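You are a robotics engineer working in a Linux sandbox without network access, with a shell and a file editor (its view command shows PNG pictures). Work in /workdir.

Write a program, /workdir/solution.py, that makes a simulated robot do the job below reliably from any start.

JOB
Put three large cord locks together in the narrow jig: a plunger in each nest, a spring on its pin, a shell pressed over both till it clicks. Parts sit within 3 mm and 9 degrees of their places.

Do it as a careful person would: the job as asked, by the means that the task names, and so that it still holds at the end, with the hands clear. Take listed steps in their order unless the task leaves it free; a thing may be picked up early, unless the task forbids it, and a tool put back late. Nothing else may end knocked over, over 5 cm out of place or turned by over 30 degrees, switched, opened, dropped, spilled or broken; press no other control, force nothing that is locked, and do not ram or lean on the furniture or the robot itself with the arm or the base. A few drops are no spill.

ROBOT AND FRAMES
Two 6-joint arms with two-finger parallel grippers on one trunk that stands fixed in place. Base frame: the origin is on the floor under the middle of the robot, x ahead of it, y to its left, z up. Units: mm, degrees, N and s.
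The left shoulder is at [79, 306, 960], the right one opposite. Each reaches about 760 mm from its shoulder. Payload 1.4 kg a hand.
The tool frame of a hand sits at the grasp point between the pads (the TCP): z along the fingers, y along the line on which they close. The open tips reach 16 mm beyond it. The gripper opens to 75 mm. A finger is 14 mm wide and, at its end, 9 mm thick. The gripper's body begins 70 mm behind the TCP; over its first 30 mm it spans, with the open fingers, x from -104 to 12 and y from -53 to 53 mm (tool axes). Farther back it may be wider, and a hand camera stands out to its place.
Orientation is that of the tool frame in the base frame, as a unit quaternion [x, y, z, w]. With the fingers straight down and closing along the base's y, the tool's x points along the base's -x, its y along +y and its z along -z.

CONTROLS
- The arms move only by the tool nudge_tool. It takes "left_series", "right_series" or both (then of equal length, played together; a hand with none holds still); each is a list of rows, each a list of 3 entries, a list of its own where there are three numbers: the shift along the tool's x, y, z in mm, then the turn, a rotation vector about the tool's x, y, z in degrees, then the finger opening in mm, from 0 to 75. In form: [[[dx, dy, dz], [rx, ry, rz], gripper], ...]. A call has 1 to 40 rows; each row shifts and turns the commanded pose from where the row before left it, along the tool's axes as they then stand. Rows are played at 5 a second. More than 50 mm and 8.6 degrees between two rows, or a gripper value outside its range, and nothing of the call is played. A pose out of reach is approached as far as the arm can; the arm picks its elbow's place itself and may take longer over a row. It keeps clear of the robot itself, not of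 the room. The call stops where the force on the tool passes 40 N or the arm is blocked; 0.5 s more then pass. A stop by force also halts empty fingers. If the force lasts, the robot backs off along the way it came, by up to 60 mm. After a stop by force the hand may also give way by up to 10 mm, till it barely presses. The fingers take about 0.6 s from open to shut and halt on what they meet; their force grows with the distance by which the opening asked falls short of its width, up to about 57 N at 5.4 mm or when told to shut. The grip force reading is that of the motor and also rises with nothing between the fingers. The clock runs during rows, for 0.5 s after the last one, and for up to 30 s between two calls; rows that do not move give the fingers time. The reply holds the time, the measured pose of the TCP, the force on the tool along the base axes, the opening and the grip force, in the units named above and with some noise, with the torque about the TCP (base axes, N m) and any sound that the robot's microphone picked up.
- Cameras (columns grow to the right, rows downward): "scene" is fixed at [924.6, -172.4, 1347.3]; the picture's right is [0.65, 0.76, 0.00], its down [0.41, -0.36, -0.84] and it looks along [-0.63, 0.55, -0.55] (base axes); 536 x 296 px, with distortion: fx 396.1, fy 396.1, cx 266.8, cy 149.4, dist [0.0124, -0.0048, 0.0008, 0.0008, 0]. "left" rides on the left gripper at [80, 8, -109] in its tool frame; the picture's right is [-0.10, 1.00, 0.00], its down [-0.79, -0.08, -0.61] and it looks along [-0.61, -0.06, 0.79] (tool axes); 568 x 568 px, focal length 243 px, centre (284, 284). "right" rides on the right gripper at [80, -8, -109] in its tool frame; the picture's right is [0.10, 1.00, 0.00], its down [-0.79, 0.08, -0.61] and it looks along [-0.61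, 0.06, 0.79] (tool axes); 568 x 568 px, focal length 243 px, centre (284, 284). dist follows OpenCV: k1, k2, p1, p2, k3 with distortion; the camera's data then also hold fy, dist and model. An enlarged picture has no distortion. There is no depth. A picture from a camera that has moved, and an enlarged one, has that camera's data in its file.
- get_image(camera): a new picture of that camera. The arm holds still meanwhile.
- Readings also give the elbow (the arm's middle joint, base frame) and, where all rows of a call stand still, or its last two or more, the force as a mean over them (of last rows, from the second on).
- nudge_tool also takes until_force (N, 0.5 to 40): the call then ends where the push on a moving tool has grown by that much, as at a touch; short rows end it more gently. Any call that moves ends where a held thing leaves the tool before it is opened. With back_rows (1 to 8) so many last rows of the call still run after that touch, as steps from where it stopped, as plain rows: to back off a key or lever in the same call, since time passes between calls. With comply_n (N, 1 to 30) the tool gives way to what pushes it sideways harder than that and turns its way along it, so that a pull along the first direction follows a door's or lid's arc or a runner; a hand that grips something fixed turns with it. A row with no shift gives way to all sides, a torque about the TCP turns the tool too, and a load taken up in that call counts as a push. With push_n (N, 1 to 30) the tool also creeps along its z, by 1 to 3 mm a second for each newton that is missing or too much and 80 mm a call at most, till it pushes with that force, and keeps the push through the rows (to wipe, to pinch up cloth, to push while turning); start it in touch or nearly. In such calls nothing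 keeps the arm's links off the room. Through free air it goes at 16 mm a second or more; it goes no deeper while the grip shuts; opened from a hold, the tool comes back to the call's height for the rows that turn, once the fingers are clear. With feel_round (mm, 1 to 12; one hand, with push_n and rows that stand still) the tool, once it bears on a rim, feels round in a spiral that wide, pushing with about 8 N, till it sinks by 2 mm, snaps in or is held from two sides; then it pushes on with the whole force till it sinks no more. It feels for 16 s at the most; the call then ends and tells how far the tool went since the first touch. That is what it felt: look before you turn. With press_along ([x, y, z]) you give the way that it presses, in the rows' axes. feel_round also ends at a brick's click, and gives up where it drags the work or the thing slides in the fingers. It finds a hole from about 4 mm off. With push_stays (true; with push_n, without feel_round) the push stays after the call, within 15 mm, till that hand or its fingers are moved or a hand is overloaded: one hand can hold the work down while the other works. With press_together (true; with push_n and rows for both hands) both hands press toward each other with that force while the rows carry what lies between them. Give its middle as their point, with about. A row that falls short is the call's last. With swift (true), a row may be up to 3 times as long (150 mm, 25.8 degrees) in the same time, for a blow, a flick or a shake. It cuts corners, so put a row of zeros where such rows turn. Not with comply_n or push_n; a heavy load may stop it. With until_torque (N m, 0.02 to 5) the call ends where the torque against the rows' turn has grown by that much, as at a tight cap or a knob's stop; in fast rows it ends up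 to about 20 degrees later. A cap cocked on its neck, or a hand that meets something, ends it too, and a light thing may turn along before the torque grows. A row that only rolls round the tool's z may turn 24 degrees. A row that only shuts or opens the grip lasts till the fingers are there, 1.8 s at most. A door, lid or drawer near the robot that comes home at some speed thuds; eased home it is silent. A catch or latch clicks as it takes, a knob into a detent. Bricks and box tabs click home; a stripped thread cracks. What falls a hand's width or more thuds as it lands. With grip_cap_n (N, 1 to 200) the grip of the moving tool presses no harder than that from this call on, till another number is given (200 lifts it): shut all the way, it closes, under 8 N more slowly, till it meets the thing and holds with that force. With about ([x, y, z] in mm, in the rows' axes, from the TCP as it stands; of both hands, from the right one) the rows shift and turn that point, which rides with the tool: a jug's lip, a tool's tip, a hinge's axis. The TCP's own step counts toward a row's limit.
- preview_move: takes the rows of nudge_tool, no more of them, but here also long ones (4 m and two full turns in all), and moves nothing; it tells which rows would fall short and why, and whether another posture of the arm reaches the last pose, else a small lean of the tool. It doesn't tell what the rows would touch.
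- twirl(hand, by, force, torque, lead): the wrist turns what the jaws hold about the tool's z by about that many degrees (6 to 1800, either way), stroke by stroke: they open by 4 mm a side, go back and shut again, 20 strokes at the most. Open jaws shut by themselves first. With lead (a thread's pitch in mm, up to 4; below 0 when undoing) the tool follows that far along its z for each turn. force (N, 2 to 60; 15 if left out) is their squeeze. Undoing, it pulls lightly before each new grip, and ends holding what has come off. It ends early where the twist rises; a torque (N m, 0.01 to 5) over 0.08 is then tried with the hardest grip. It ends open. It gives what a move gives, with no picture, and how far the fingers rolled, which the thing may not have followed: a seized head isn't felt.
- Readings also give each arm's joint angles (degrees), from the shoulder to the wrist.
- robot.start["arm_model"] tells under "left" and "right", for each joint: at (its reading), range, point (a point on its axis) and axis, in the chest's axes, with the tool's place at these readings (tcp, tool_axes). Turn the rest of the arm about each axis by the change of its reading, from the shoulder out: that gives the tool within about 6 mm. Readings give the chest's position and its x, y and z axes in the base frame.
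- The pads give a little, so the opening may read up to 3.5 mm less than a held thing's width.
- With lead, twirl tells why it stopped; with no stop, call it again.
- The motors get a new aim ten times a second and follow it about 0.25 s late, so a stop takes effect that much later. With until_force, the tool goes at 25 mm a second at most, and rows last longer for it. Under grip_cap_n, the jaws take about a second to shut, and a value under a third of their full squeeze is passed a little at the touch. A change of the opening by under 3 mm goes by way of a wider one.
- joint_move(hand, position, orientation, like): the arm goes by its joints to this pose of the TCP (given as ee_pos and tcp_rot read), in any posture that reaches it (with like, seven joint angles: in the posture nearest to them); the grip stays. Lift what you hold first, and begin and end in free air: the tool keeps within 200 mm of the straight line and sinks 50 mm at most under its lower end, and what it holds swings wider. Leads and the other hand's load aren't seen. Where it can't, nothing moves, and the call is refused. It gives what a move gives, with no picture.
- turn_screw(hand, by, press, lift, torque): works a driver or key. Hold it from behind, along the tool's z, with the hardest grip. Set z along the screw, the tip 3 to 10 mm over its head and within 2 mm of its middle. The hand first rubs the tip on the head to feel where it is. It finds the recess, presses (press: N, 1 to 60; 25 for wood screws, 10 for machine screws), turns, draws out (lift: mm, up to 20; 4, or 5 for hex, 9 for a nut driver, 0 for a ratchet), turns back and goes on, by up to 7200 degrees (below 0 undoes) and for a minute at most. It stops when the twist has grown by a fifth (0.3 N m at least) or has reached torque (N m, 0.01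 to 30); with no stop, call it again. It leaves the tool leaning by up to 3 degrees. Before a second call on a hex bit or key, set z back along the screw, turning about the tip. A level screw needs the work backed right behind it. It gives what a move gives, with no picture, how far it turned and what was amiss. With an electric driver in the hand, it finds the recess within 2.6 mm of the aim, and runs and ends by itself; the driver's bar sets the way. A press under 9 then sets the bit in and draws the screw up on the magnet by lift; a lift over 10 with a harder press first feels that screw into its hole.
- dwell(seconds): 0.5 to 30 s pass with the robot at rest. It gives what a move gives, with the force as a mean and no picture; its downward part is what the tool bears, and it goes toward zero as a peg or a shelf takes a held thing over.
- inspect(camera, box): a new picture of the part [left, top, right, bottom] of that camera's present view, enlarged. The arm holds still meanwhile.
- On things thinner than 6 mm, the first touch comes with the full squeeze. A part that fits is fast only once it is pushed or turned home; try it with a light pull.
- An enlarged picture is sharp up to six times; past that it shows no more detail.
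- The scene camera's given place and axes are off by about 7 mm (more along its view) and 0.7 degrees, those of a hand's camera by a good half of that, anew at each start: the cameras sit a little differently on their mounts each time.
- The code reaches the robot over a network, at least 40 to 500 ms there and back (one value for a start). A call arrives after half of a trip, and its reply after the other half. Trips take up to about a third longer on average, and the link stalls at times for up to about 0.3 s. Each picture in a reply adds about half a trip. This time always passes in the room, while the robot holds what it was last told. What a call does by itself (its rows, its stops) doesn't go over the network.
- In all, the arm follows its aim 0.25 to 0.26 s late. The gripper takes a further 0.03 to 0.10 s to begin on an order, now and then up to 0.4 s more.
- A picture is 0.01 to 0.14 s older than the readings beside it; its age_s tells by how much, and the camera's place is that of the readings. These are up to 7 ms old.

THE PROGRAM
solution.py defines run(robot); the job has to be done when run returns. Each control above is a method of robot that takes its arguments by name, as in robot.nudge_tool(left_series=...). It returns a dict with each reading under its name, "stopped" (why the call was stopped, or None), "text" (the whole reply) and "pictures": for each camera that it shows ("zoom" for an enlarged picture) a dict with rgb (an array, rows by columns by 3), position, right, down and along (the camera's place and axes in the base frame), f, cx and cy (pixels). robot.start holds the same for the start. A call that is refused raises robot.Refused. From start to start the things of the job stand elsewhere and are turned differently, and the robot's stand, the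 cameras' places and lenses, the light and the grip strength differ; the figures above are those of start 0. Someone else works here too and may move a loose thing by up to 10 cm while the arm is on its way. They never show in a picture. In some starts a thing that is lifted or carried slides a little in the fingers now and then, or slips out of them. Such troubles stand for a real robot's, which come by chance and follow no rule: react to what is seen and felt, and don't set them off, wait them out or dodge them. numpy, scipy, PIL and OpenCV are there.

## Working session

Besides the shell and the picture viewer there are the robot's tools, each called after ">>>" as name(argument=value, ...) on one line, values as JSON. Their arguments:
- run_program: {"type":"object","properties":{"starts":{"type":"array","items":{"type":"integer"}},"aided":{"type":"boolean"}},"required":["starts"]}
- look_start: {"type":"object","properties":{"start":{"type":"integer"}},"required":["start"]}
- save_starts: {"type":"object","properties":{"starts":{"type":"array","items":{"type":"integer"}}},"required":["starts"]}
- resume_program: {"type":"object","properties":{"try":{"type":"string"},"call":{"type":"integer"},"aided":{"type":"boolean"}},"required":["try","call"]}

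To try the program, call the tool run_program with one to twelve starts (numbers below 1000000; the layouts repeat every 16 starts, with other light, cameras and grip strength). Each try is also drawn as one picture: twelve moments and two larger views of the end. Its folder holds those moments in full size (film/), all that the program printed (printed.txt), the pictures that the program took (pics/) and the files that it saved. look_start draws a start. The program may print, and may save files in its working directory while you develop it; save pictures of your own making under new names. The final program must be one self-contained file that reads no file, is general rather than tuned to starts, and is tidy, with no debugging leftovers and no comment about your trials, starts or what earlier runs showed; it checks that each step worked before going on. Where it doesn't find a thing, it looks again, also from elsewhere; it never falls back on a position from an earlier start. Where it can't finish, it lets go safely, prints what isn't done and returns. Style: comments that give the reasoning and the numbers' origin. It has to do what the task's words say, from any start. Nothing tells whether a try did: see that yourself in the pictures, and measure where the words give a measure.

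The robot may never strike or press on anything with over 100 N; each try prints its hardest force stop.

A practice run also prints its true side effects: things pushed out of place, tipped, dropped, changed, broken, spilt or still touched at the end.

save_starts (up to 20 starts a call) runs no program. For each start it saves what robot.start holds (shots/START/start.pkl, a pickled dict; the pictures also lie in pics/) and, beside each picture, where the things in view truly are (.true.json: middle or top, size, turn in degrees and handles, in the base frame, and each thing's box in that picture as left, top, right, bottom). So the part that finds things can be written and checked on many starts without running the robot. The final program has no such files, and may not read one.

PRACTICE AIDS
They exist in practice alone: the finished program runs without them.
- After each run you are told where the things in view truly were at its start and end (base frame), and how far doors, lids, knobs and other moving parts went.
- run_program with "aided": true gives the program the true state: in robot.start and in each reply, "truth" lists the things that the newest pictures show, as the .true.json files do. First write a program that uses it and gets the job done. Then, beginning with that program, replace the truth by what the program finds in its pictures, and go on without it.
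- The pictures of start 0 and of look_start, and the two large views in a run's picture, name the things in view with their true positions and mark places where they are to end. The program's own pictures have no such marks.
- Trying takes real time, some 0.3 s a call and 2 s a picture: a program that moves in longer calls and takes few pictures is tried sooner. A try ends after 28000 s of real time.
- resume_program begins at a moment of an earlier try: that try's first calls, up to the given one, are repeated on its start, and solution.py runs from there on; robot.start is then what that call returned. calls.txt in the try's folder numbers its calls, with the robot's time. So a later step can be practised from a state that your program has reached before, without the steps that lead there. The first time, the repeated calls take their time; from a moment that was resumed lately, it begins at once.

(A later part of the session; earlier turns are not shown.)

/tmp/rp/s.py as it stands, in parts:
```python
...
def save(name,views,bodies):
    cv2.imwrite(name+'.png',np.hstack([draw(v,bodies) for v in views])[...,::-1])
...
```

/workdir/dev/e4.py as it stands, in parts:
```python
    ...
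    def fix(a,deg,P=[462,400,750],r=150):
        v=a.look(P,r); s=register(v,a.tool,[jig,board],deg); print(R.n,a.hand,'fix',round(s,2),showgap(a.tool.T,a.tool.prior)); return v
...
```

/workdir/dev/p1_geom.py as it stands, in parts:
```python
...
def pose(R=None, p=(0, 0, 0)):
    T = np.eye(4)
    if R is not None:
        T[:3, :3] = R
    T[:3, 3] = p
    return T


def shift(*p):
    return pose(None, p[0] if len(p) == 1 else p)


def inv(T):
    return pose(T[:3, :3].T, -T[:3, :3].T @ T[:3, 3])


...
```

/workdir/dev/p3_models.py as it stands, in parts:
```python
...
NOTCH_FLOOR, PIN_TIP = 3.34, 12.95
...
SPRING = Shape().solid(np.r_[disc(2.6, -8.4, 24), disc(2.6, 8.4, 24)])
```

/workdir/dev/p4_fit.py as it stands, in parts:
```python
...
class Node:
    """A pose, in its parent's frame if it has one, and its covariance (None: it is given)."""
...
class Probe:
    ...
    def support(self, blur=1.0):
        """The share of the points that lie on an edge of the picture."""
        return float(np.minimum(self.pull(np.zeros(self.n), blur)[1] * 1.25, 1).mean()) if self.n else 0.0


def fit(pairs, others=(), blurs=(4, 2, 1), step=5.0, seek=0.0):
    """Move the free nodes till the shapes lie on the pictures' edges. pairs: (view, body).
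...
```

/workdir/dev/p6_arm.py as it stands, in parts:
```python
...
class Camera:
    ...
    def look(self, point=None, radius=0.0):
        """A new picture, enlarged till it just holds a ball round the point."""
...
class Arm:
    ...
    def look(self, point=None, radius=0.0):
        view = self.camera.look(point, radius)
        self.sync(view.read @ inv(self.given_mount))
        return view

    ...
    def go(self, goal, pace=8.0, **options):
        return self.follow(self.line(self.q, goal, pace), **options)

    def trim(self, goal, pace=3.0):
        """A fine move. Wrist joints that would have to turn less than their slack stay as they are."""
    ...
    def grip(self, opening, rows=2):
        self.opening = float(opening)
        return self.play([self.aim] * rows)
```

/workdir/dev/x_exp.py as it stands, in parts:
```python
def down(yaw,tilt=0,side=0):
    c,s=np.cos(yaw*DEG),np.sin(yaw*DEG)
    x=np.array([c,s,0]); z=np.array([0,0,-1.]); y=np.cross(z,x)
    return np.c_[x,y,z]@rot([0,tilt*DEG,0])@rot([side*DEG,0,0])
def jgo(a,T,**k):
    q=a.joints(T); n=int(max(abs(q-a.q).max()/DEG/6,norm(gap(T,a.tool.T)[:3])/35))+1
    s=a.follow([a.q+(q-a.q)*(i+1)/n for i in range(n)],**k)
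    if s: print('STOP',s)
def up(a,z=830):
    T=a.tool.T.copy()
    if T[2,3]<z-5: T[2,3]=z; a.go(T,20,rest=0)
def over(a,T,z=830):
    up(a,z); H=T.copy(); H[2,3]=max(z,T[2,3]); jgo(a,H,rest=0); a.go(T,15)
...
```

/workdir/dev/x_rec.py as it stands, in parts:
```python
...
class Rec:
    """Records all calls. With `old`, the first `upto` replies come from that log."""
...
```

```bash
cd /workdir/dev; cat p6_arm.py x_rec.py x_exp.py e4.py
```

```text
# ----------------------------------------------------------------------------
# Cameras and arms.
# ----------------------------------------------------------------------------
# How far an aim must lead its joint to get it moving, from the lag after plain moves.
FRICTION = np.array([0.08, 0.35, 0.3, 0.45, 0.4, 0.5]) * DEG
# N mm per radian that a joint's motor gives for lagging behind its aim, from presses on the jig.
STIFFNESS = np.array([200, 200, 200, 50, 50, 50]) * 1e3


class Camera:
    def __init__(self, robot, name, node):
        self.robot, self.name, self.node = robot, name, node
        self.whole = View(robot.start['pictures'][name], node)
        self.blockers = []

    def look(self, point=None, radius=0.0):
        """A new picture, enlarged till it just holds a ball round the point."""
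        size = self.whole.size
        zoom = 0 if point is None else min(size.min() / (2 * radius * self.whole.scale(point)), 6)
        if zoom < 1.15:
            return View(self.robot.get_image(camera=self.name)['pictures'][self.name], self.node, self.blockers)
        half = size / zoom / 2
        middle = np.clip(self.whole.project(point), half, size - half)
        frame = [int(v) for v in np.r_[middle - half, middle + half].round()]
        return View(self.robot.inspect(camera=self.name, box=frame)['pictures']['zoom'], self.node, self.blockers)


class ReadingError:
    """Learns how the tool's true pose differs from its reading: a Gaussian process.

    The sizes come from comparing readings with pictures of the jig: most of the error is a
    constant offset of each joint, a little changes with posture, and about a millimetre is
    backlash, which holds only till the arm has moved on by a centimetre or so.
    """

    def __init__(self, chain):
        self.chain, self.places, self.infos, self.pulls = chain, [], [], []
        self.solver = None

    def place(self, q, travel):
        T, J = self.chain.forward(q), self.chain.jacobian(q)
        turn_only, frame, tool = J.copy(), np.eye(6), np.kron(np.eye(2), T[:3, :3])
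        turn_only[:3], frame[:3, 3:] = 0, -skew(T[:3, 3] - [500, 0, TABLE])
        steady = np.c_[J * 1.6 * DEG, turn_only * 0.5 * DEG, frame @ spread(10, 0.7) ** 0.5,
                       tool @ spread(1.5, 0.15) ** 0.5]
        return q, travel, steady, np.c_[J * 0.07 * DEG, spread(0.5, 0.03) ** 0.5]

    @staticmethod
    def kernel(a, b):
        (qa, sa, fa, ga), (qb, sb, fb, gb) = ([np.array(v) for v in zip(*p)] for p in (a, b))
        alike = np.exp(-0.5 * ((qa[:, None] - qb[None]) ** 2).sum(2) / (32 * DEG) ** 2)
        recent = np.exp(-np.abs(sa[:, None] - sb[None]) / 12)
        return (np.vstack(fa) @ np.vstack(fb).T + np.kron(alike, spread(0.9, 0.2))
                + np.kron(recent, np.ones((6, 6))) * (np.vstack(ga) @ np.vstack(gb).T))

    def add(self, q, travel, info, pull):
        if self.places and travel - self.places[-1][1] < 0.5:
            self.infos[-1], self.pulls[-1] = self.infos[-1] + info, self.pulls[-1] + pull
        else:
            # The first fixes are wide pictures of the jig and stay; of the rest the oldest go.
            for series, item in ((self.places, self.place(q, travel)), (self.infos, info), (self.pulls, pull)):
                series[:] = series[:8] + series[8:][-50:] + [item]
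        self.solver = None

    def predict(self, q, travel):
        here = [self.place(q, travel)]
        prior = self.kernel(here, here)
        if not self.places:
            return np.zeros(6), prior
        if self.solver is None:
            info = block_diag(*self.infos)
            self.solver = np.linalg.solve(np.eye(len(info)) + info @ self.kernel(self.places, self.places),
                                          np.c_[np.concatenate(self.pulls), info])
        k = self.kernel(here, self.places)
        cov = prior - k @ self.solver[:, 1:] @ k.T
        return k @ self.solver[:, 0], (cov + cov.T) / 2 + spread(0.1, 0.02)


class Arm:
    """One arm. `tool` is the node of its true pose; the camera and the fingers hang on it."""

    def __init__(self, robot, hand):
        self.robot, self.hand, self.chain = robot, hand, Chain(robot.start, hand)
        self.error = ReadingError(self.chain)
        self.read = self.aim = read_pose(robot.start, hand)
        self.travel, self.sag = 0.0, np.zeros(6)
        self.width = self.opening = min(robot.start[hand + '_width'], 75)
        self.given_mount = inv(self.read) @ View(robot.start['pictures'][hand]).read
        self.tool = Node(self.read)
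        self.body = Node(np.eye(4), hand_shape(self.width), parent=self.tool)
        self.camera = Camera(robot, hand, Node(self.given_mount, parent=self.tool))
        self.held = None
        self.sync(self.read)

    def sync(self, read):
        """Take a new reading, after learning from any fit of the tool since the last one."""
        tool = self.tool
        if tool.cov is not tool.prior_cov:
            after, before = np.linalg.inv(tool.cov), np.linalg.inv(tool.prior_cov)
            self.error.add(self.q, self.travel, after - before,
                           after @ gap(tool.local, self.read) - before @ gap(tool.prior, self.read))
        moved = gap(read, self.read)
        self.travel += max(norm(moved[:3]) + 60 * norm(moved[3:]) - 0.4, 0)
        self.read, self.q = read, self.chain.inverse(read)[0]
        self.offset, cov = self.error.predict(self.q, self.travel)
        tool.reset(nudged(read, self.offset), cov)

    def look(self, point=None, radius=0.0):
        view = self.camera.look(point, radius)
        self.sync(view.read @ inv(self.given_mount))
        return view

    def joints(self, goal):
        """The joint readings at which the tool truly has this pose."""
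        q = self.chain.inverse(nudged(goal, -self.offset))[0]
        far = norm(gap(goal, self.tool.T)[:3])
        return self.chain.inverse(nudged(goal, -self.error.predict(q, self.travel + far)[0]))[0]

    def play(self, aims, **options):
        """Send the aims as rows. Returns why the arm was stopped, or None."""
        self.heard = ''
        for first in range(0, len(aims), 40):
            rows = []
            for aim in aims[first:first + 40]:
                step, self.aim = inv(self.aim) @ aim, aim
                rows.append([step[:3, 3].tolist(), (rotvec(step[:3, :3]) / DEG).tolist(), self.opening])
            reply = self.robot.nudge_tool(**{self.hand + '_series': rows}, **options)
            self.reply, self.heard = reply, self.heard + reply['text']
            self.width = reply[self.hand + '_width']
            self.body.shape = hand_shape(self.width)
            self.sync(read_pose(reply, self.hand))
            if reply['stopped']:
                self.aim = self.read
                return reply['stopped']
        return None

    def follow(self, path, force=None, rest=1, **options):
        """Go through joint readings, one a row, each aim leading by the joint's friction.

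        With `force`, the aims lead further, by what makes the tool push with that force.
        """
        lead = np.clip(self.chain.inverse(self.aim)[0] - self.q - self.sag, -FRICTION, FRICTION)
        aims, first, last = [self.aim], self.q, self.q
        for k, q in enumerate(path):
            lead = np.where(np.abs(q - last) > 1e-5, np.sign(q - last) * FRICTION, lead)
            push = 0 if force is None else self.chain.jacobian(q)[:3].T @ force[k] / STIFFNESS
            aim, last = self.chain.forward(q + self.sag + lead + push), q
            step = gap(aim, aims[-1])
            pieces = int(max(norm(step[:3]) / 48, norm(step[3:]) / (8.4 * DEG))) + 1
            aims += [nudged(aims[-1], step * (i + 1) / pieces) for i in range(pieces)]
        stopped = self.play(aims[1:] + aims[-1:] * rest, **options)
        if not stopped and force is None:
            # What is left of the lag after a real move is sag, which changes slowly with posture.
            left = np.clip(last - self.q, -0.6 * DEG, 0.6 * DEG)
            self.sag += 0.6 * left * (np.abs(last - first) > 0.6 * DEG)
        return stopped

    def line(self, start, goal, pace):
        """Joint readings along a straight line between true poses, `pace` mm a row."""
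        a, b = self.chain.forward(start), self.chain.forward(self.joints(goal))
        step = gap(b, a)
        count = int(max(norm(step[:3]) / pace, norm(step[3:]) / (6 * DEG))) + 1
        return list(self.chain.inverse(np.array([nudged(a, step * (k + 1) / count) for k in range(count)]))[0])

    def go(self, goal, pace=8.0, **options):
        return self.follow(self.line(self.q, goal, pace), **options)

    def trim(self, goal, pace=3.0):
        """A fine move. Wrist joints that would have to turn less than their slack stay as they are."""
        J, want = self.chain.jacobian(self.q), self.joints(goal) - self.q
        still = (np.abs(want) < 0.35 * DEG) & (np.arange(6) >= 3)
        want[:3] += np.linalg.solve(J[:3, :3], J[:3] @ (want * still))
        want[still] = 0
        count = int(norm(J[:3] @ want) / pace) + 1
        return self.follow([self.q + want * (k + 1) / count for k in range(count)])

    def grip(self, opening, rows=2):
        self.opening = float(opening)
        return self.play([self.aim] * rows)




# ---- development only: record and replay -----------------------------------
import pickle as _pk, os as _os, time as _time, traceback as _tb
class Rec:
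    """Records all calls. With `old`, the first `upto` replies come from that log."""
    def __init__(s, robot, old=None, upto=None):
        s.r = robot; s.n = 0; s.old = []; s.live = robot is not None
        if old:
            f = open(old, 'rb'); s.start = _pk.load(f)
            try:
                while upto is None or len(s.old) < upto: s.old.append(_pk.load(f))
            except EOFError: pass
        else: s.start = robot.start
        s.Refused = robot.Refused if robot is not None else type('Refused', (Exception,), {})
        if s.live: s.f = open('rec.pkl', 'wb'); _pk.dump(dict(s.start), s.f)
        s.t = 0
    def __getattr__(s, name):
        def call(**k):
            if s.n < len(s.old):
                nm, ko, r = s.old[s.n]
                if nm != name or k.get('camera') != ko.get('camera') or set(k) != set(ko): raise SystemExit(f'replay diverged at {s.n + 1}: {name} {list(k)} {k.get("camera")} vs {nm} {list(ko)} {ko.get("camera")}')
                k = ko
            elif not s.live: raise SystemExit('end of log')
            else: r = dict(getattr(s.r, name)(**k))
            s.n += 1; s.t = r.get('time', s.t); s.last = (name, k, r)
            if s.live: _pk.dump((name, k, r), s.f); s.f.flush()
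            return r
        return call
def showgap(A, B):
    d = gap(A, B); return f'{d[:3].round(1)} {(d[3:] / DEG).round(1)}'
def draw(view, bodies, up=1, gamma=0.7, step=5, crop=None):
    im = (255 * (view.rgb / 255.) ** gamma).astype(np.uint8); im = cv2.resize(im, None, fx=up, fy=up, interpolation=cv2.INTER_CUBIC)
    for b in bodies:
        p = b.shape.probe(view, b, bodies, 4, step)
        if not p.n: continue
        s = p.pull(np.zeros(p.n), 1.0)[1]
        for (u, v), k in zip(getattr(p, 'marks', p.uv), np.resize(s, len(getattr(p, 'marks', p.uv)))):
            cv2.circle(im, (int(round(((u + .5) * up - .5) * 8)), int(round(((v + .5) * up - .5) * 8))), 6, (255, 255, 0) if k > .5 else (255, 0, 0), -1, cv2.LINE_AA, 3)
    if crop is not None: im = im[crop[1] * up:crop[3] * up, crop[0] * up:crop[2] * up]
    return im
np.set_printoptions(precision=2, suppress=True, linewidth=220)
def down(yaw,tilt=0,side=0):
    c,s=np.cos(yaw*DEG),np.sin(yaw*DEG)
    x=np.array([c,s,0]); z=np.array([0,0,-1.]); y=np.cross(z,x)
    return np.c_[x,y,z]@rot([0,tilt*DEG,0])@rot([side*DEG,0,0])
def jgo(a,T,**k):
    q=a.joints(T); n=int(max(abs(q-a.q).max()/DEG/6,norm(gap(T,a.tool.T)[:3])/35))+1
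    s=a.follow([a.q+(q-a.q)*(i+1)/n for i in range(n)],**k)
    if s: print('STOP',s)
def up(a,z=830):
    T=a.tool.T.copy()
    if T[2,3]<z-5: T[2,3]=z; a.go(T,20,rest=0)
def over(a,T,z=830):
    up(a,z); H=T.copy(); H[2,3]=max(z,T[2,3]); jgo(a,H,rest=0); a.go(T,15)
def calibrate(a,R):
    v0=View(R.start['pictures'][a.hand],a.camera.node); f0=Node(np.eye(4),finger_shape(R.start[a.hand+'_width']),parent=a.tool)
    a.camera.node.reset(a.given_mount,spread(4,.5))
    p=fit([(v0,f0)],blurs=(6,4,2,1),step=3,seek=10)
    a.opening=14.; a.grip(14,4); v=a.look(apply(a.tool.T,[0,0,0]),36); f=Node(np.eye(4),finger_shape(a.width),parent=a.tool); v.blockers=[]
    p=fit([(v,f),(v0,f0)],blurs=(4,2,1,1),step=3,seek=3); print(a.hand,'mount',showgap(a.camera.node.local,a.given_mount),[round(x.support(),2) for x in p],np.sqrt(np.diag(a.camera.node.cov))*[1,1,1,57,57,57])
    a.camera.node.reset(a.camera.node.local,None); a.tool.reset(a.tool.prior,a.tool.prior_cov)
def save(name,views,bodies):
    cv2.imwrite(name+'.png',np.hstack([draw(v,bodies) for v in views])[...,::-1])
def run(robot,old=None,upto=None):
    R=Rec(robot,old,upto); L,H=Arm(R,'left'),Arm(R,'right')
    jig=Node(shift(462,466,740),JIG); board=Node(shift(462,328,740),BOARD)
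    for a in(L,H): calibrate(a,R); a.camera.blockers=[L.body,H.body]
    def fix(a,deg,P=[462,400,750],r=150):
        v=a.look(P,r); s=register(v,a.tool,[jig,board],deg); print(R.n,a.hand,'fix',round(s,2),showgap(a.tool.T,a.tool.prior)); return v
    jgo(L,pose(down(180,-10),[440,380,890])); fix(L,7)
    home=H.tool.T; Rh=down(-112,-46); cam=np.array([462,466,770])+380*np.array([np.cos(-112*DEG)*.94,np.sin(-112*DEG)*.94,.34])
    view=pose(Rh,cam-Rh@H.given_mount[:3,3]); print('helper',H.chain.inverse(view)[0]/DEG,view[:3,3])
    jgo(L,pose(down(180,-25),[440,455,830])); fix(L,2)
    jgo(H,view); fix(H,7)
    # stiffness
    L.grip(0,3)
    for tilt in(-40,):
        T=pose(down(180,tilt),[496,466,756.8+7.2])@shift(0,0,-11); over(L,shift(0,0,12)@T); v=L.look([480,466,760],70); fit([(v,jig)],seek=4)
        L.go(shift(0,0,1)@T,3); A=L.aim
        for d in([0,0,-2],[0,0,-4],[0,0,-6],[0,0,-9],[0,0,-13],[0,0,-18],[0,3,-18],[0,-3,-18],[4,0,-18],[-4,0,-18],[0,0,-10]):
            s=L.play([shift(d)@A]*3); r=L.reply; w=np.r_[r['left_mean force'] if 'left_mean force' in r else r['left_ft_force'],np.array(r['left_ft_torque'])*1000]
            print(R.n,d,'read',showgap(L.read,A),'dq',(L.chain.inverse(L.aim)[0]-L.q)/DEG,'F',w,'tau',L.chain.jacobian(L.q).T@w/1000,s)
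            if d[2] in(-6,-18) and d[0]==d[1]==0: save(f'press{R.n}',[H.look([496,466,770],30)],[jig,Node(np.eye(4),finger_shape(L.width),parent=L.tool)])
            if s: break
        up(L)
    jgo(H,home)
    # plunger
    pl=Node(pose(rot(Z*117*DEG),[480,336,760.4]),PLUNGER,spread([2,2,.3],[.3,.3,3]))
    G=pose(down(0,-25),[0,0,5.5])@shift(0,0,-11)
    L.opening=15.; over(L,shift(0,0,30)@pl.T@G)
    fix(L,1)
    for h in(10,0,None):
        v=L.look(pl.T[:3,3],28); p=fit([(v,pl),(v,board)],seek=5); print(R.n,'plunger',[round(x.support(),2) for x in p],showgap(pl.T@G,L.tool.T)); save(f'pl{R.n}',[v],[pl,board]); pl.loosen(.05,.1)
        if h is not None: L.go(shift(0,0,h)@pl.T@G,6)
    held=Node(inv(L.tool.T)@pl.T,PLUNGER,spread([1,1,1],2),parent=L.tool)
    L.grip(3.5,3); print('width',L.width,L.reply['left_grip_force'],L.reply['text'])
    seat=jig.T@shift(68.5,0,16.8+11.4)@pose(rot(Z*np.pi))
    up(L); v=L.look(held.T[:3,3],25); p=fit([(v,held)],seek=3); print('held',p[0].support(),showgap(held.local,held.prior)); save(f'held{R.n}',[v],[held]); held.loosen(.2,.5)
    over(L,shift(0,0,22)@seat@inv(held.local)); jgo(H,view); fix(H,1)
    for h in(12,9,9,9,8,5,2,-1.5,None):
        v=L.look(seat[:3,3],32); w=H.look(seat[:3,3],32); p=fit([(x,b) for x in(v,w) for b in(jig,held)],seek=4 if h==12 else 0,blurs=(4,2,1))
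        print(R.n,'servo',[round(x.support(),2) for x in p],showgap(held.T,seat),'inhand',showgap(held.local,held.prior),L.reply['left_ft_force']); save(f'ins{R.n}',[v,w],[jig,held]); held.loosen(.2,.5)
        if h is not None: L.trim(shift(0,0,h)@seat@inv(held.local))
    pl=Node(held.T,PLUNGER,spread(1,3)); L.grip(15); L.go(shift(0,0,25)@L.tool.T)
    v=L.look(seat[:3,3],32); w=H.look(seat[:3,3],32); p=fit([(x,b) for x in(v,w) for b in(jig,pl)],seek=3)
    print(R.n,'seated',[round(x.support(),2) for x in p],showgap(pl.T,seat)); save(f'seat{R.n}',[v,w],[jig,pl])
```

```bash
cd /workdir/dev; cat p8_find.py tools.py env.py e4b.py; ls ../runs/007_start0 ../runs/007_start0/pics | head -80; cat ../runs/007_start0/printed.txt | cut -c1-250
```

```text
# ----------------------------------------------------------------------------
# Finding the board and the jig.
# ----------------------------------------------------------------------------
def colours(rgb):
    """Soft masks: the green mat, the brown board and the dark grey of the jig."""
    r, g, b = (cv2.GaussianBlur(rgb.astype(np.float32), (0, 0), 0.7) + 5).transpose(2, 0, 1)
    light = (r + g + b) / 3
    green = np.clip(((g - r) / light - 0.10) / 0.12, 0, 1)
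    brown = np.clip(((r - g) / light - 0.08) / 0.10, 0, 1) * np.clip(((g - b) / light + 0.02) / 0.08, 0, 1)
    grey = (np.clip((0.30 - (np.abs(g - r) + np.abs(g - b)) / light) / 0.12, 0, 1)
            * np.clip((170 - light) / 40, 0, 1))
    return green, brown, grey


def slab_guesses(view, inner, outer, z, half, count):
    """Poses on the table of a rectangle, z high, that has the colour `inner` with `outer` round it."""
    cell, reach = 5.0, 130
    steps = np.arange(-reach, reach + 1) * cell
    guesses, scores = [], []
    size = (2 * np.round(np.array(half) / cell) + 1).astype(int)
    for yaw in np.arange(0, 180, 4) * DEG:
        # Squares round the middle of the arms' common reach, along the rectangle's own axes.
        points = apply(pose(rot(Z * yaw), [450, 0, z]), grid(steps, steps, [0.0])).reshape(len(steps), -1, 3)
        uv = view.project(points)
        a, b = (view.sample(m, uv) * view.inside(uv) for m in (inner, outer))
        within, around = ([cv2.boxFilter(m, -1, tuple(int(n) for n in s[::-1]), normalize=False) for m in (a, b)]
                          for s in (size, size + 6))
        rim = np.prod(size + 6) - np.prod(size)
        score = within[0] / np.prod(size) + (0.5 * (around[1] - within[1]) - (around[0] - within[0])) / rim
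        for i, j in zip(*np.nonzero((score == cv2.dilate(score, np.ones((9, 9)))) & (score > 0.3))):
            guesses.append([*points[i, j, :2], yaw / DEG * 2])
            scores.append(score[i, j])
    if not guesses:
        return []
    guesses = np.array(guesses)
    return [pose(rot(Z * guesses[k, 2] / 2 * DEG), [*guesses[k, :2], 0])
            for k in peaks(guesses, np.array(scores), 30, count)]


def on_table(T, shape, mm=15.0, deg=8.0):
    """A node that is free to slide and turn on the level where it stands."""
    return Node(T, shape, mm=[mm, mm, 0.01], deg=[0.01, 0.01, deg])


def slide_fit(view, body, span, span_deg):
    """Search round a body's pose on its level, then fit it. Returns the support."""
    probe = Probe(view, body, [], 2, 3.0)
    if probe.n < 20:
        return 0.0
    pick = np.linspace(0, probe.n - 1, 120).astype(int)
    step = max(1.5 / view.scale(body.T[:3, 3]), span / 12)
    moves = grid(*[np.arange(-span, span + 0.1, step)] * 2, np.linspace(-span_deg, span_deg, 9) * DEG)
    R = Rotation.from_rotvec(moves[:, 2:] * Z).as_matrix().transpose(0, 2, 1)
    points = (probe.points[pick] - body.T[:3, 3]) @ R + body.T[:3, 3] + (moves * [1, 1, 0])[:, None]
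    best = moves[view.match(points, probe.directions[pick] @ R,
                            max(1, round(0.7 * step * view.scale(body.T[:3, 3])))).argmax()]
    body.T = body.prior = nudged(body.T, np.r_[best[:2], 0, 0, 0, best[2]])
    return mean_support(fit([(view, body)], blurs=(3, 2, 1), step=4.0))


import json,glob,pickle,os,sys
from PIL import Image
def loadpic(run,n,cam=None):
    if isinstance(run,str) and run.startswith('shots'): f=f'/workdir/{run}/pics/000_{cam}.png'
    else: f=sorted(glob.glob(f'/workdir/runs/{run}*/pics/{n:03d}_{cam or "*"}.png'))[0]
    p=json.load(open(f[:-4]+'.json')); p['rgb']=np.array(Image.open(f).convert('RGB')); return p
def draw(view,bodies,up=1,gamma=0.7,step=5,crop=None):
    im=(255*(view.rgb/255.)**gamma).astype(np.uint8); im=cv2.resize(im,None,fx=up,fy=up,interpolation=cv2.INTER_CUBIC)
    for b in bodies:
        p=b.shape.probe(view,b,bodies,4,step)
        if not p.n: continue
        s=p.pull(np.zeros(p.n),1.0)[1]
        for (u,v),k in zip(p.uv,s):
            cv2.circle(im,(int(round(((u+.5)*up-.5)*8)),int(round(((v+.5)*up-.5)*8))),6,(255,255,0) if k>.5 else (255,0,0),-1,cv2.LINE_AA,3)
    if crop is not None: im=im[crop[1]*up:crop[3]*up,crop[0]*up:crop[2]*up]
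    return im
def sheet(ims,cols=3,out='/workdir/pics/m.png',size=None):
    if size: ims=[cv2.resize(i,(size,int(size*i.shape[0]/i.shape[1])),interpolation=cv2.INTER_AREA) for i in ims]
    w=max(i.shape[1] for i in ims); h=max(i.shape[0] for i in ims)
    W=np.zeros((h*((len(ims)+cols-1)//cols),w*min(cols,len(ims)),3),np.uint8)
    for k,i in enumerate(ims):
        if i.ndim==2: i=np.dstack([i]*3)
        W[(k//cols)*h:(k//cols)*h+i.shape[0],(k%cols)*w:(k%cols)*w+i.shape[1]]=i
    Image.fromarray(W).save(out)
np.set_printoptions(precision=2,suppress=True,linewidth=170)
from scipy.spatial import cKDTree
def calib(pairs,P,free,blurs=(4,3,2,1.5,1,1),others=(),sig=2.0,verbose=True):
    """bodies have .make(P)->Shape"""
    bodies=list({id(b):b for b in [b for _,b in pairs]+list(others)}.values())
    nodes=list({id(n):n for v,b in pairs for n in (v.cam,b) if n.info is not None}.values())
    slot={id(n):slice(6*k,6*k+6) for k,n in enumerate(nodes)}; N=6*len(nodes); size=N+len(free); P0=dict(P)
    for blur in blurs:
        makers={b.make for b in bodies}
        base={m:m(P) for m in makers}
        for b in bodies: b.shape=base[b.make]
        eps=0.05
        pert={m:[m(dict(P,**{k:P[k]+eps})) for k in free] for m in makers}
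        probes=[p for p in (Probe(v,b,bodies,2.5*blur+2,4) for v,b in pairs) if p.n]
        H0,g0,rows=np.zeros((size,size)),np.zeros(size),[]
        for n in nodes: H0[slot[id(n)],slot[id(n)]]=n.info; g0[slot[id(n)]]=n.info@gap(n.prior,n.T)
        for k,name in enumerate(free): H0[N+k,N+k]=1/sig**2; g0[N+k]=(P0[name]-P[name])/sig**2
        for p in probes:
            J=np.zeros((p.n,size))
            for n,part in((p.body,p.by_body),(p.view.cam,p.by_cam)):
                if n.info is not None: J[:,slot[id(n)]]=part
            bi=inv(p.body.T); eye=apply(bi,p.view.cam.T[:3,3]); loc=apply(bi,p.points); pl=p.by_body[:,:3]@p.body.T[:3,:3]
            for k,s in enumerate(pert[p.body.make]):
                if s.edges.shape==p.body.shape.edges.shape and np.allclose(s.edges,p.body.shape.edges): continue
                a,b,n0,n1=s.edges.transpose(1,0,2); sight=unit(eye-(a+b)/2); f0,f1=(n0*sight).sum(1),(n1*sight).sum(1)
                seen=(f0*f1<0)|(s.sharp&(np.minimum(f0,f1)>0.1)); a=a[seen]; d=b[seen]-a
                t=np.clip(((loc[:,None]-a)*d).sum(2)/(d*d).sum(1),0,1); q=a+t[...,None]*d-loc[:,None]
                dist=np.linalg.norm(q,axis=2); j=dist.argmin(1); q=q[np.arange(p.n),j]
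                J[:,N+k]=np.where(dist.min(1)<1.5,np.clip((q*pl).sum(1)/eps,-3*np.linalg.norm(pl,axis=1),3*np.linalg.norm(pl,axis=1)),0)
            rows.append(J)
        d=np.zeros(size)
        for _ in range(8):
            H,g=H0.copy(),g0.copy()
            for p,J in zip(probes,rows):
                t,s=p.pull(J@d,blur); JW=J.T*(s/max(2.,blur)**2); H+=JW@J; g+=JW@t
            d=np.linalg.solve(H,g)
        for n in nodes: n.T=nudged(n.T,d[slot[id(n)]])
        for k,name in enumerate(free): P[name]+=d[N+k]
    sd=np.sqrt(np.diag(np.linalg.inv(H)))[N:]
    for b in bodies: b.shape=b.make(P)
    if verbose:
        print(' '.join(f'{k}={P[k]:.2f}({s:.2f})' for k,s in zip(free,sd)))
        print('support',[round(Probe(v,b,bodies,4).support(),2) for v,b in pairs])
def body(make,P,T,**k):
    b=Node(T,make(P),**k); b.make=make; return b
def showgap(A,B):
    d=gap(A,B); return f'{d[:3].round(1)} {(d[3:]/DEG).round(2)}'
def loadlog(run):
    return pickle.load(open(glob.glob(f'/workdir/runs/{run}*/log.pkl')[0],'rb'))
def pic_of(l): return list(l[4]['pictures'].values())[0]
def loadrec(run):
    f=open(glob.glob(f'/workdir/runs/{run}*/rec.pkl')[0],'rb'); st=pickle.load(f); L=[]
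    try:
        while True: L.append(pickle.load(f))
    except EOFError: pass
    return st,L
import glob as _g
for _f in sorted(_g.glob('/workdir/dev/p[0-9]*_*.py'))+['/workdir/dev/tools.py']:
    exec(compile(open(_f).read(),_f,'exec'))
def run(robot,old=None,upto=None):
    R=Rec(robot,old,upto); L,H=Arm(R,'left'),Arm(R,'right')
    jig=Node(shift(462,466,740),JIG); board=Node(shift(462,328,740),BOARD)
    for a in(L,H): calibrate(a,R); a.camera.blockers=[L.body,H.body]
    def fix(a,deg,P=[462,400,750],r=150):
        v=a.look(P,r); s=register(v,a.tool,[jig,board],deg); print(R.n,a.hand,'fix',round(s,2),showgap(a.tool.T,a.tool.prior)); return v
    jgo(L,pose(down(180,-10),[440,380,890])); fix(L,7)
    home=H.tool.T; Rh=down(-112,-46); cam=np.array([462,466,770])+380*np.array([np.cos(-112*DEG)*.94,np.sin(-112*DEG)*.94,.34])
    view=pose(Rh,cam-Rh@H.given_mount[:3,3]); print('helper',H.chain.inverse(view)[0]/DEG,view[:3,3])
    jgo(L,pose(down(180,-25),[440,455,830])); fix(L,2)
    jgo(H,view); fix(H,7)
    # stiffness
    L.grip(0,3)
    for tilt in(-40,):
        T=pose(down(180,tilt),[496,466,756.8+7.2])@shift(0,0,-11); over(L,shift(0,0,12)@T); v=L.look([480,466,760],70); fit([(v,jig)],seek=4)
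        L.go(shift(0,0,1)@T,3); A=L.aim
        for d in([0,0,-2],[0,0,-4],[0,0,-6],[0,0,-9],[0,0,-13],[0,0,-18],[0,3,-18],[0,-3,-18],[4,0,-18],[-4,0,-18],[0,0,-10]):
            s=L.play([shift(d)@A]*3); r=L.reply; w=np.r_[r['left_mean force'] if 'left_mean force' in r else r['left_ft_force'],np.array(r['left_ft_torque'])*1000]
            print(R.n,d,'read',showgap(L.read,A),'dq',(L.chain.inverse(L.aim)[0]-L.q)/DEG,'F',w,'tau',L.chain.jacobian(L.q).T@w/1000,s)
            if d[2] in(-6,-18) and d[0]==d[1]==0: save(f'press{R.n}',[H.look([496,466,770],30)],[jig,Node(np.eye(4),finger_shape(L.width),parent=L.tool)])
            if s: break
        up(L)
    jgo(H,home)
    # plunger
    pl=Node(pose(rot(Z*117*DEG),[480,336,760.4]),PLUNGER,spread([2,2,.3],[.3,.3,3]))
    G=pose(down(0,-25),[0,0,5.5])@shift(0,0,-11)
    L.opening=15.; over(L,shift(0,0,30)@pl.T@G)
    fix(L,1)
    for h in(10,0,None):
        v=L.look(pl.T[:3,3],28); p=fit([(v,pl),(v,board)],seek=5); print(R.n,'plunger',[round(x.support(),2) for x in p],showgap(pl.T@G,L.tool.T)); save(f'pl{R.n}',[v],[pl,board]); pl.loosen(.05,.1)
        if h is not None: L.go(shift(0,0,h)@pl.T@G,6)
    held=Node(inv(L.tool.T)@pl.T,PLUNGER,spread([1,1,1],2),parent=L.tool)
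    L.grip(3.5,3); print('width',L.width,L.reply['left_grip_force'],L.reply['text'])
    seat=jig.T@shift(68.5,0,16.8+11.4)@pose(rot(Z*np.pi))
    up(L); v=L.look(held.T[:3,3],25); p=fit([(v,held)],seek=3); print('held',p[0].support(),showgap(held.local,held.prior)); save(f'held{R.n}',[v],[held]); held.loosen(.2,.5)
    over(L,shift(0,0,22)@seat@inv(held.local)); jgo(H,view); fix(H,1)
    off0=L.offset; q0=L.q
    def AIM():
        A=read_pose(R.start,'left')
        for nm,k,r in R.old[:R.n]:
            if 'left_series' in k:
                for a,b,c in k['left_series']: A=A@pose(rot(np.array(b)*DEG),a)
                if r['stopped']: A=read_pose(r,'left')
        return A
    for h in(12,9,9,9,8,5,2,-1.5,None):
        v=L.look(seat[:3,3],32); w=H.look(seat[:3,3],32); p=fit([(x,b) for x in(v,w) for b in(jig,held)],seek=5,blurs=(4,2,1))
        print(R.n,'servo',[round(x.support(),2) for x in p],showgap(held.T,seat),'inhand',showgap(held.local,held.prior),L.reply['left_ft_force']); save(f'ins{R.n}',[v,w],[jig,held]); held.loosen(.2,.5)
        qt=L.chain.inverse(nudged(L.tool.T,-off0))[0]; qa=L.chain.inverse(AIM())[0]
        print('      aim',(qa-q0)/DEG,'read',(L.q-q0)/DEG,'true',(qt-q0)/DEG,'pos read-true',(L.read[:3,3]-L.tool.T[:3,3]))
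        if h is not None: L.trim(shift(0,0,h)@seat@inv(held.local))
    pl=Node(held.T,PLUNGER,spread(1,3)); L.grip(15); L.go(shift(0,0,25)@L.tool.T)
    v=L.look(seat[:3,3],32); w=H.look(seat[:3,3],32); p=fit([(x,b) for x in(v,w) for b in(jig,pl)],seek=3)
    print(R.n,'seated',[round(x.support(),2) for x in p],showgap(pl.T,seat)); save(f'seat{R.n}',[v,w],[jig,pl])

run(None,'/workdir/runs/007_start0/rec.pkl')
../runs/007_start0:
calls.txt
film
film.png
held36.png
ins42.png
ins45.png
ins48.png
ins51.png
ins54.png
ins57.png
ins60.png
ins63.png
ins66.png
pics
pl29.png
pl31.png
pl33.png
press18.png
press22.png
printed.txt
rec.pkl
seat70.png
solution.py

../runs/007_start0/pics:
000_left.json
000_left.png
000_right.json
000_right.png
000_scene.json
000_scene.png
002_zoom.json
002_zoom.png
004_zoom.json
004_zoom.png
007_zoom.json
007_zoom.png
009_zoom.json
009_zoom.png
012_zoom.json
012_zoom.png
017_zoom.json
017_zoom.png
023_zoom.json
023_zoom.png
027_zoom.json
027_zoom.png
034_left.json
034_left.png
035_zoom.json
035_zoom.png
037_zoom.json
037_zoom.png
040_zoom.json
040_zoom.png
043_zoom.json
043_zoom.png
048_zoom.json
048_zoom.png
049_zoom.json
049_zoom.png
051_zoom.json
051_zoom.png
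053_zoom.json
053_zoom.png
054_zoom.json
054_zoom.png
056_zoom.json
056_zoom.png
057_zoom.json
057_zoom.png
060_zoom.json
060_zoom.png
061_zoom.json
061_zoom.png
063_zoom.json
063_zoom.png
064_zoom.json
064_zoom.png
left mount [-5.6 -0.7  0.3] [ 0.1 -0.   0. ] [0.81, 0.95] [0.32 0.24 0.34 0.07 0.15 0.12]
right mount [-2.2  2.7  6. ] [-0.  -0.   0.1] [0.76, 0.95] [0.31 0.23 0.32 0.06 0.15 0.12]
6 left fix 0.95 [-3.6  3.   4.4] [ 1.3 -1.2  1.2]
helper [59.98 60.21 46.13 27.95 84.23 -5.6 ] [370.69 262.38 880.81]
8 left fix 0.95 [-0.2 -2.6 -2.5] [-0.5  0.1  0. ]
10 right fix 0.9 [-3.7 -4.2 -3.4] [-0.9  0.5 -0.7]
16 [0, 0, -2] read [-0.9 -2.4  2.2] [-0.3  0.4 -0.5] dq [-0.13  0.76  0.19 -1.48  0.35  0.28] F [ -8.54  -2.84  14.23  60.   100.   -20.  ] tau [-0.14 -4.51 -0.35  0.49 -0.34  0.1 ] None
17 [0, 0, -4] read [-1.1 -2.4  1.7] [-0.5  0.2 -0.4] dq [-0.05  1.04  0.05 -1.51  0.48  0.05] F [ -7.99  -2.18  17.77  80.   130.   -10.  ] tau [-0.35 -6.19 -1.63 -0.04 -0.34  0.07] None
18 [0, 0, -6] read [-1.3 -2.3  1. ] [-0.6  0.1 -0.3] dq [ 0.03  1.28 -0.04 -1.59  0.63 -0.05] F [-10.38  -2.03  21.18 110.   130.   -20.  ] tau [-0.79 -7.3  -1.74  0.03 -0.29  0.04] None
20 [0, 0, -9] read [-1.3 -2.3  0.2] [-1.   0.  -0.4] dq [ 0.18  1.58  0.05 -2.04  1.06 -0.04] F [-14.88  -2.68  28.96 100.   120.   -30.  ] tau [-1.23 -9.89 -2.16  0.15 -0.44  0.09] None
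21 [0, 0, -13] read [-2.8 -2.9 -4.1] [-1.1  0.5 -0.2] dq [ 0.16  1.68  0.07 -2.62  0.91 -0.18] F [-16.25  -2.29  31.63 160.   110.   -40.  ] tau [ -1.61 -10.77  -2.35   0.13  -0.34   0.03] None
22 [0, 0, -18] read [-0.5 -2.5  1.9] [-1.6 -0.4 -0. ] dq [0. 0. 0. 0. 0. 0.] F [-9.4 -2.8 14.2 20.  50.  10. ] tau [-0.32 -4.38 -0.07  0.61 -0.38  0.15] stopped in row 2 (left hand): the force on the tool passed its limit at 48 N (the readings are fr
28 left fix 0.93 [ 1.   0.  -1.1] [ 0.1 -0.2 -0.2]
29 plunger [0.9, 0.85] [  0.8   1.1 -25.2] [-0.8 -0.2  0.6]
31 plunger [0.89, 0.71] [ 1.9  1.  -7.1] [-0.4 -0.5 -0. ]
33 plunger [0.85, 0.74] [ 1.1 -0.7  0.6] [0.1 0.1 0.1]
width 5.6 24.4 time: 44.4
left_ee_pos: [479.1, 339.0, 772.8]
left_tcp_rot: [0.513, 0.828, -0.133, 0.185]
left_ft_force: [0.1, 0.6, 2.8]
left_mean force: [0.76, -0.21, 2.56]
left_ft_torque: [0.1, 0.08, 0.04]
left_width: 5.6
left_grip_force: 24.4
left_joint angles: [-10.0, 42.3, 0.0, 95.3, 36.2, 64.3, -72.1]
left_elbow: [254.1, 331.9, 1155.1]
right_ee_pos: [271.9, 7.3, 966.5]
right_tcp_rot: [-0.003, 1.0, 0.009, -0.002]
right_ft_force: [0.2, 1.5, -0.2]
right_mean force: [1.65, 2.1, -0.09]
right_ft_torque: [0.08, -0.03, 0.02]
right_width: 14.0
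right_grip_force: 0.0
right_joint angles: [49.9, 28.4, 0.0, 72.1, 78.9, 89.2, 49.6]
right_elbow: [154.0, -188.0, 1193.9]
left joints allow a turn about the tool's z of: [40.0, -200.0]
chest position: [0.1, -0.0, 960.0]
chest axes: [[1.0, 0.0, 0.0], [0.0, 1.0, 0.0], [0.0, 0.0, 1.0]]
stops so far: 1, the hardest at 48 N
held 0.713102952364908 [-1.1 -0.8  1.3] [-0.6 -1.   0.7]
40 right fix 0.9 [ 0.9 -0.5 -0.4] [ 0.   0.  -0.1]
42 servo [0.85, 0.84, 0.88, 0.8] [-2.9 -1.3 19.5] [0.  0.4 0.2] inhand [ 0.5  0.  -0.2] [ 0.1  0.1 -0.3] [0.9, -0.9, 2.0]
45 servo [0.49, 0.85, 0.91, 0.47] [ 0.9 -2.3  8.9] [ 0.  -0.6  0.6] inhand [-0.1  0.   0.1] [ 0.  -0.5 -0.2] [-1.2, 0.4, 2.4]
48 servo [0.83, 0.85, 0.91, 0.66] [ 3.4  1.4 10.8] [ 0.2 -1.1  0.3] inhand [-0.   0.  -0.1] [ 0.1 -0.1 -0.1] [-7.3, -4.2, 1.0]
51 servo [0.84, 0.86, 0.91, 0.75] [ 2.7  1.5 12.7] [ 0.2 -0.5  0. ] inhand [ 0.  -0.  -0.1] [-0.   0.1  0.1] [-7.6, -3.0, 1.0]
54 servo [0.83, 0.88, 0.88, 0.82] [-0.1  0.7  8.9] [ 0. -0.  0.] inhand [ 0.  -0.   0.1] [ 0.1 -0.2 -0. ] [-0.3, -1.4, 2.2]
57 servo [0.51, 0.84, 0.9, 0.45] [4.7 0.5 8.7] [ 0.2 -1.   0.2] inhand [-0.1  0.   0.1] [-0.1 -0.4 -0.2] [-7.7, -2.2, 0.8]
60 servo [0.9, 0.87, 0.91, 0.72] [ 0.2 -0.1  5.4] [-0.3  0.2  0.1] inhand [ 0.  -0.  -0.2] [0.  0.5 0.1] [0.7, -0.2, 2.8]
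63 servo [0.88, 0.88, 0.92, 0.74] [-0.2 -0.   4.4] [-0.2  0.5  0. ] inhand [-0.1 -0.   0. ] [0.  0.3 0. ] [6.7, 2.1, -1.6]
66 servo [0.88, 0.94, 0.92, 0.75] [-0.1  0.   0.6] [-0.3  0.3 -0.1] inhand [-0.1 -0.1  0.1] [0.1 0.1 0. ] [-0.9, -0.2, 5.9]
70 seated [0.87, 0.98, 0.91, 0.83] [ 0.1 -0.1  0.6] [ 0.4 -0.5 -0. ]
```

View /workdir/start0/pics/000_scene.png

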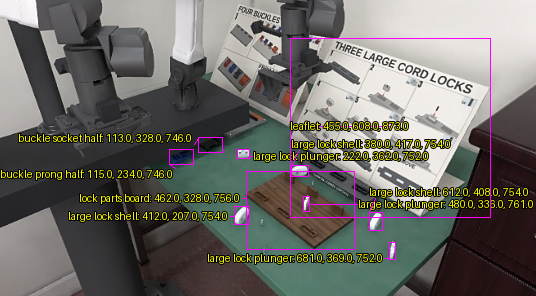

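```bash
cd /workdir; cat dev/mont.py; ls pics | head -50; python -c "
from PIL import Image
import numpy as np
ims=[Image.open(f'runs/007_start0/{n}.png') for n in ('ins54','seat70')]
W=Image.new('RGB',(1136,1136))
for k,i in enumerate(ims): W.paste(i,(0,568*k))
W.save('pics/m.png')"
```

```text
import sys,glob
from PIL import Image,ImageDraw
def mont(fs,out,cols=3,size=None):
    ims=[Image.open(f).convert('RGB') for f in fs]
    if size: ims=[i.resize((size,int(size*i.height/i.width)),Image.LANCZOS) for i in ims]
    w=max(i.width for i in ims); h=max(i.height for i in ims)
    W=Image.new('RGB',(w*min(cols,len(ims)),h*((len(ims)+cols-1)//cols)))
    for k,(i,f) in enumerate(zip(ims,fs)):
        ImageDraw.Draw(i).text((3,3),f.split('/')[-1],fill=(255,255,0)); W.paste(i,((k%cols)*w,(k//cols)*h))
    W.save(out)
if __name__=='__main__':
    run=sys.argv[1]; cols=int(sys.argv[2]); size=int(sys.argv[3])
    fs=[sorted(glob.glob(f'/workdir/runs/{run}*/pics/{int(n):03d}_*.png'))[0] for n in sys.argv[4:]]
    mont(fs,'/workdir/pics/m.png',cols,size or None)
all_scene.png
m.png
```

View /workdir/pics/m.png

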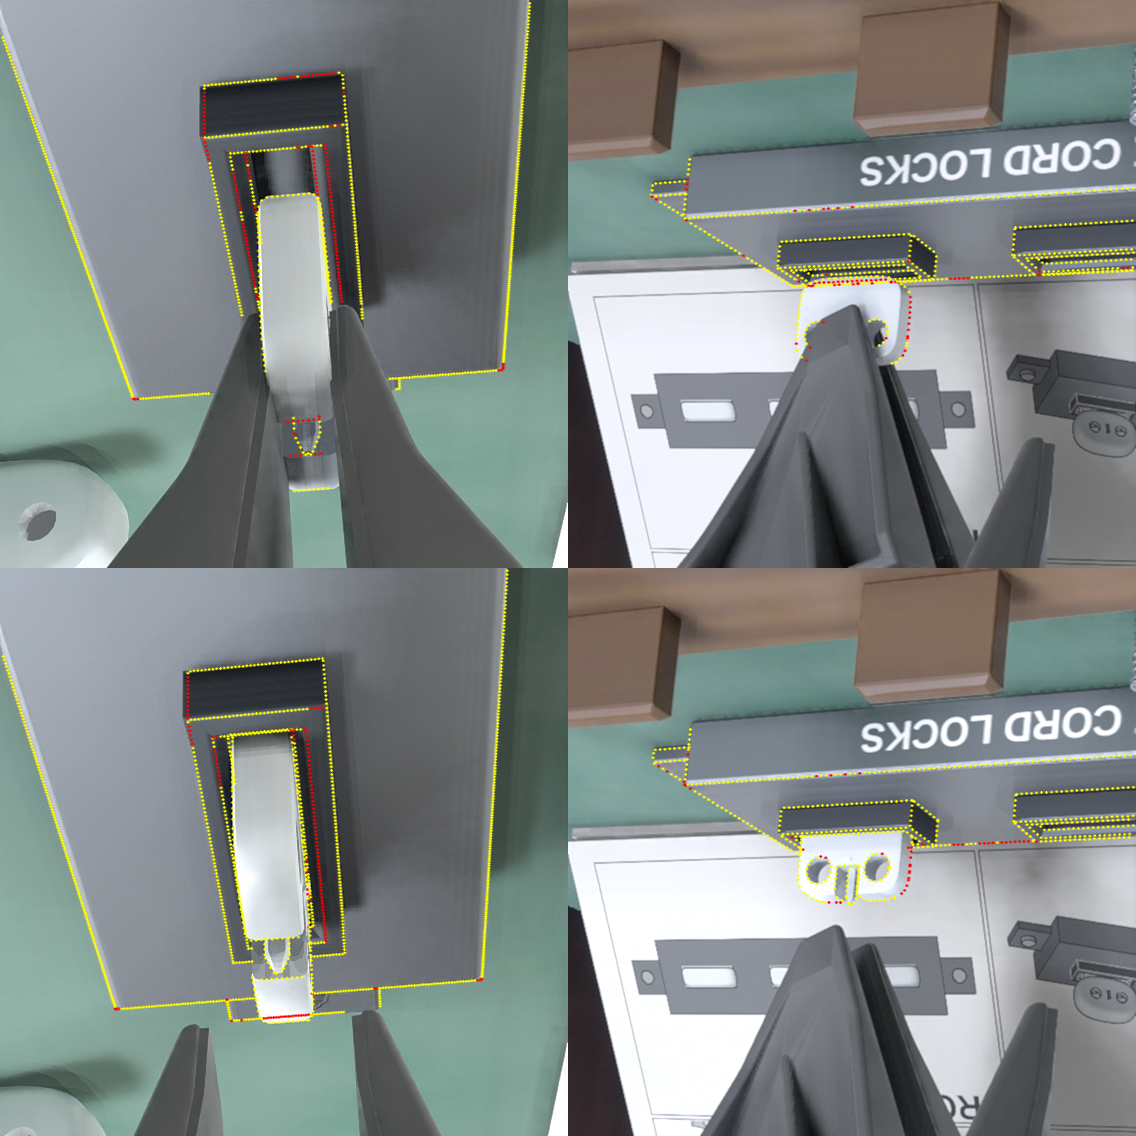

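```bash
cd /workdir; cut -c1-120 runs/007_start0/calls.txt | (head -8; tail -8); cat shots/0/pics/000_scene.true.json | head -c 3000; ls shots/0/pics
```

```text
1 2.1 s nudge_tool
2 2.2 s inspect
3 4.3 s nudge_tool
4 4.4 s inspect
5 6.3 s nudge_tool
6 6.4 s inspect
7 10.3 s nudge_tool
8 10.4 s inspect
{"time_s": 0.0, "things": [{"name": "large lock plunger", "centre": [222.0, 362.0, 752.0], "size": [31.0, 6.0, 24.0], "yaw": -124.0, "tilt": 0, "foot_top_z": [740.0, 764.0], "box": [237, 149, 249, 158]}, {"name": "large lock plunger", "centre": [480.0, 336.0, 761.0], "size": [31.0, 6.0, 24.0], "yaw": -63.0, "tilt": 0, "foot_top_z": [749.0, 773.0], "box": [303, 196, 309, 211]}, {"name": "large lock plunger", "centre": [681.0, 369.0, 752.0], "size": [31.0, 6.0, 24.0], "yaw": 119.0, "tilt": 0, "foot_top_z": [740.0, 764.0], "box": [389, 242, 395, 259]}, {"name": "large lock shell", "centre": [612.0, 408.0, 754.0], "size": [42.0, 13.0, 28.0], "yaw": -77.0, "tilt": 7, "foot_top_z": [738.0, 770.0], "box": [369, 212, 382, 230]}, {"name": "large lock shell", "centre": [380.0, 417.0, 754.0], "size": [42.0, 13.0, 28.0], "yaw": 70.0, "tilt": 7, "foot_top_z": [738.0, 770.0], "box": [291, 165, 308, 176]}, {"name": "large lock shell", "centre": [412.0, 207.0, 754.0], "size": [42.0, 13.0, 28.0], "yaw": 105.0, "tilt": 7, "foot_top_z": [738.0, 770.0], "box": [234, 206, 249, 224]}, {"name": "lock parts board", "centre": [462.0, 328.0, 756.0], "size": [220.0, 128.0, 32.0], "yaw": 0.0, "tilt": 0, "foot_top_z": [740.0, 771.0], "box": [246, 171, 354, 249]}, {"name": "leaflet", "centre": [455.0, 608.0, 873.0], "size": [420.0, 193.0, 265.0], "yaw": -2.0, "tilt": 0, "foot_top_z": [740.0, 1005.0], "box": [290, 38, 490, 217]}, {"name": "buckle socket half", "centre": [113.0, 328.0, 746.0], "size": [47.0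, 12.0, 51.0], "yaw": 2.0, "tilt": 90, "foot_top_z": [740.0, 752.0], "box": [198, 137, 222, 152]}, {"name": "buckle prong half", "centre": [115.0, 234.0, 746.0], "size": [39.0, 12.0, 56.0], "yaw": -8.0, "tilt": 90, "foot_top_z": [740.0, 752.0], "box": [169, 149, 193, 164]}]}000_left.json
000_left.png
000_left.true.json
000_right.json
000_right.png
000_right.true.json
000_scene.json
000_scene.png
000_scene.true.json
```

```bash
cd /workdir/dev; python - <<'E'
s=open('e4.py').read()
s=s.replace("def run(robot,old=None,upto=None):\n    R=Rec(robot,old,upto);","def first(R):\n    global L,H,jig,board,fix,pl,view,home\n   ")
s=s.replace("seek=4 if h==12 else 0","seek=5").replace("save(f'","0 and save(f'")
open('e4base.py','w').write(s)
E
cat > e6.py <<'E'
def run(robot):
    R=Rec(robot,'/workdir/runs/007_start0/rec.pkl',70); first(R)
    seat=pl.T
    sp=Node(shift(453,229,748.4),SPRING)
    up(L)
    # helper away, to look at the spring from the right
    Rh=down(-150,-35); P=sp.T[:3,3]
    jgo(H,pose(down(-150,-30),[330,60,900]))
    G=pose(down(160,-25),[0,0,5.4])@shift(0,0,-13)
    L.opening=17.; over(L,shift(0,0,30)@sp.T@G)
    fix(L,1,[460,290,750],110)
    for h in(30,12,0,None):
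        v=L.look(P,25); w=H.look(P,25); save(f'sp{R.n}',[v,w],[sp,board])
        if h is not None: L.go(shift(0,0,h)@sp.T@G,6)
    L.grip(3.5,4); print(R.n,'width',L.width,L.reply['left_grip_force'])
    held=Node(inv(L.tool.T)@sp.T,SPRING,parent=L.tool)
    v=L.look(P,20); w=H.look(P,25); save(f'sp{R.n}',[v,w],[held])
    up(L); v=L.look(held.T[:3,3],20); save(f'sp{R.n}',[v],[held])
    goal=seat@shift(0,0,PIN_TIP+8.4)
    T=goal@inv(held.local); T=pose(L.tool.T[:3,:3]*0+down(190,-25),[0,0,0]); T[:3,3]=goal[:3,3]-T[:3,:3]@held.local[:3,3]
    over(L,shift(0,0,10)@T); jgo(H,view); fix(H,1)
    for h in(4,4,None):
        v=L.look(goal[:3,3]-8*Z,28); w=H.look(goal[:3,3]-8*Z,28); p=fit([(x,b) for x in(v,w) for b in(jig,pl)],seek=5)
        print(R.n,[round(x.support(),2) for x in p]); save(f'sp{R.n}',[v,w],[jig,pl,held])
        if h is not None: L.trim(shift(0,0,h)@T)
E
cat p1_geom.py p2_shape.py p3_models.py p4_fit.py p5_kin.py p6_arm.py x_rec.py x_exp.py e4base.py e6.py > ../solution.py; python -m py_compile ../solution.py; head -5 e4base.py
```

```text
def first(R):
    global L,H,jig,board,fix,pl,view,home
    L,H=Arm(R,'left'),Arm(R,'right')
    jig=Node(shift(462,466,740),JIG); board=Node(shift(462,328,740),BOARD)
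    for a in(L,H): calibrate(a,R); a.camera.blockers=[L.body,H.body]
```

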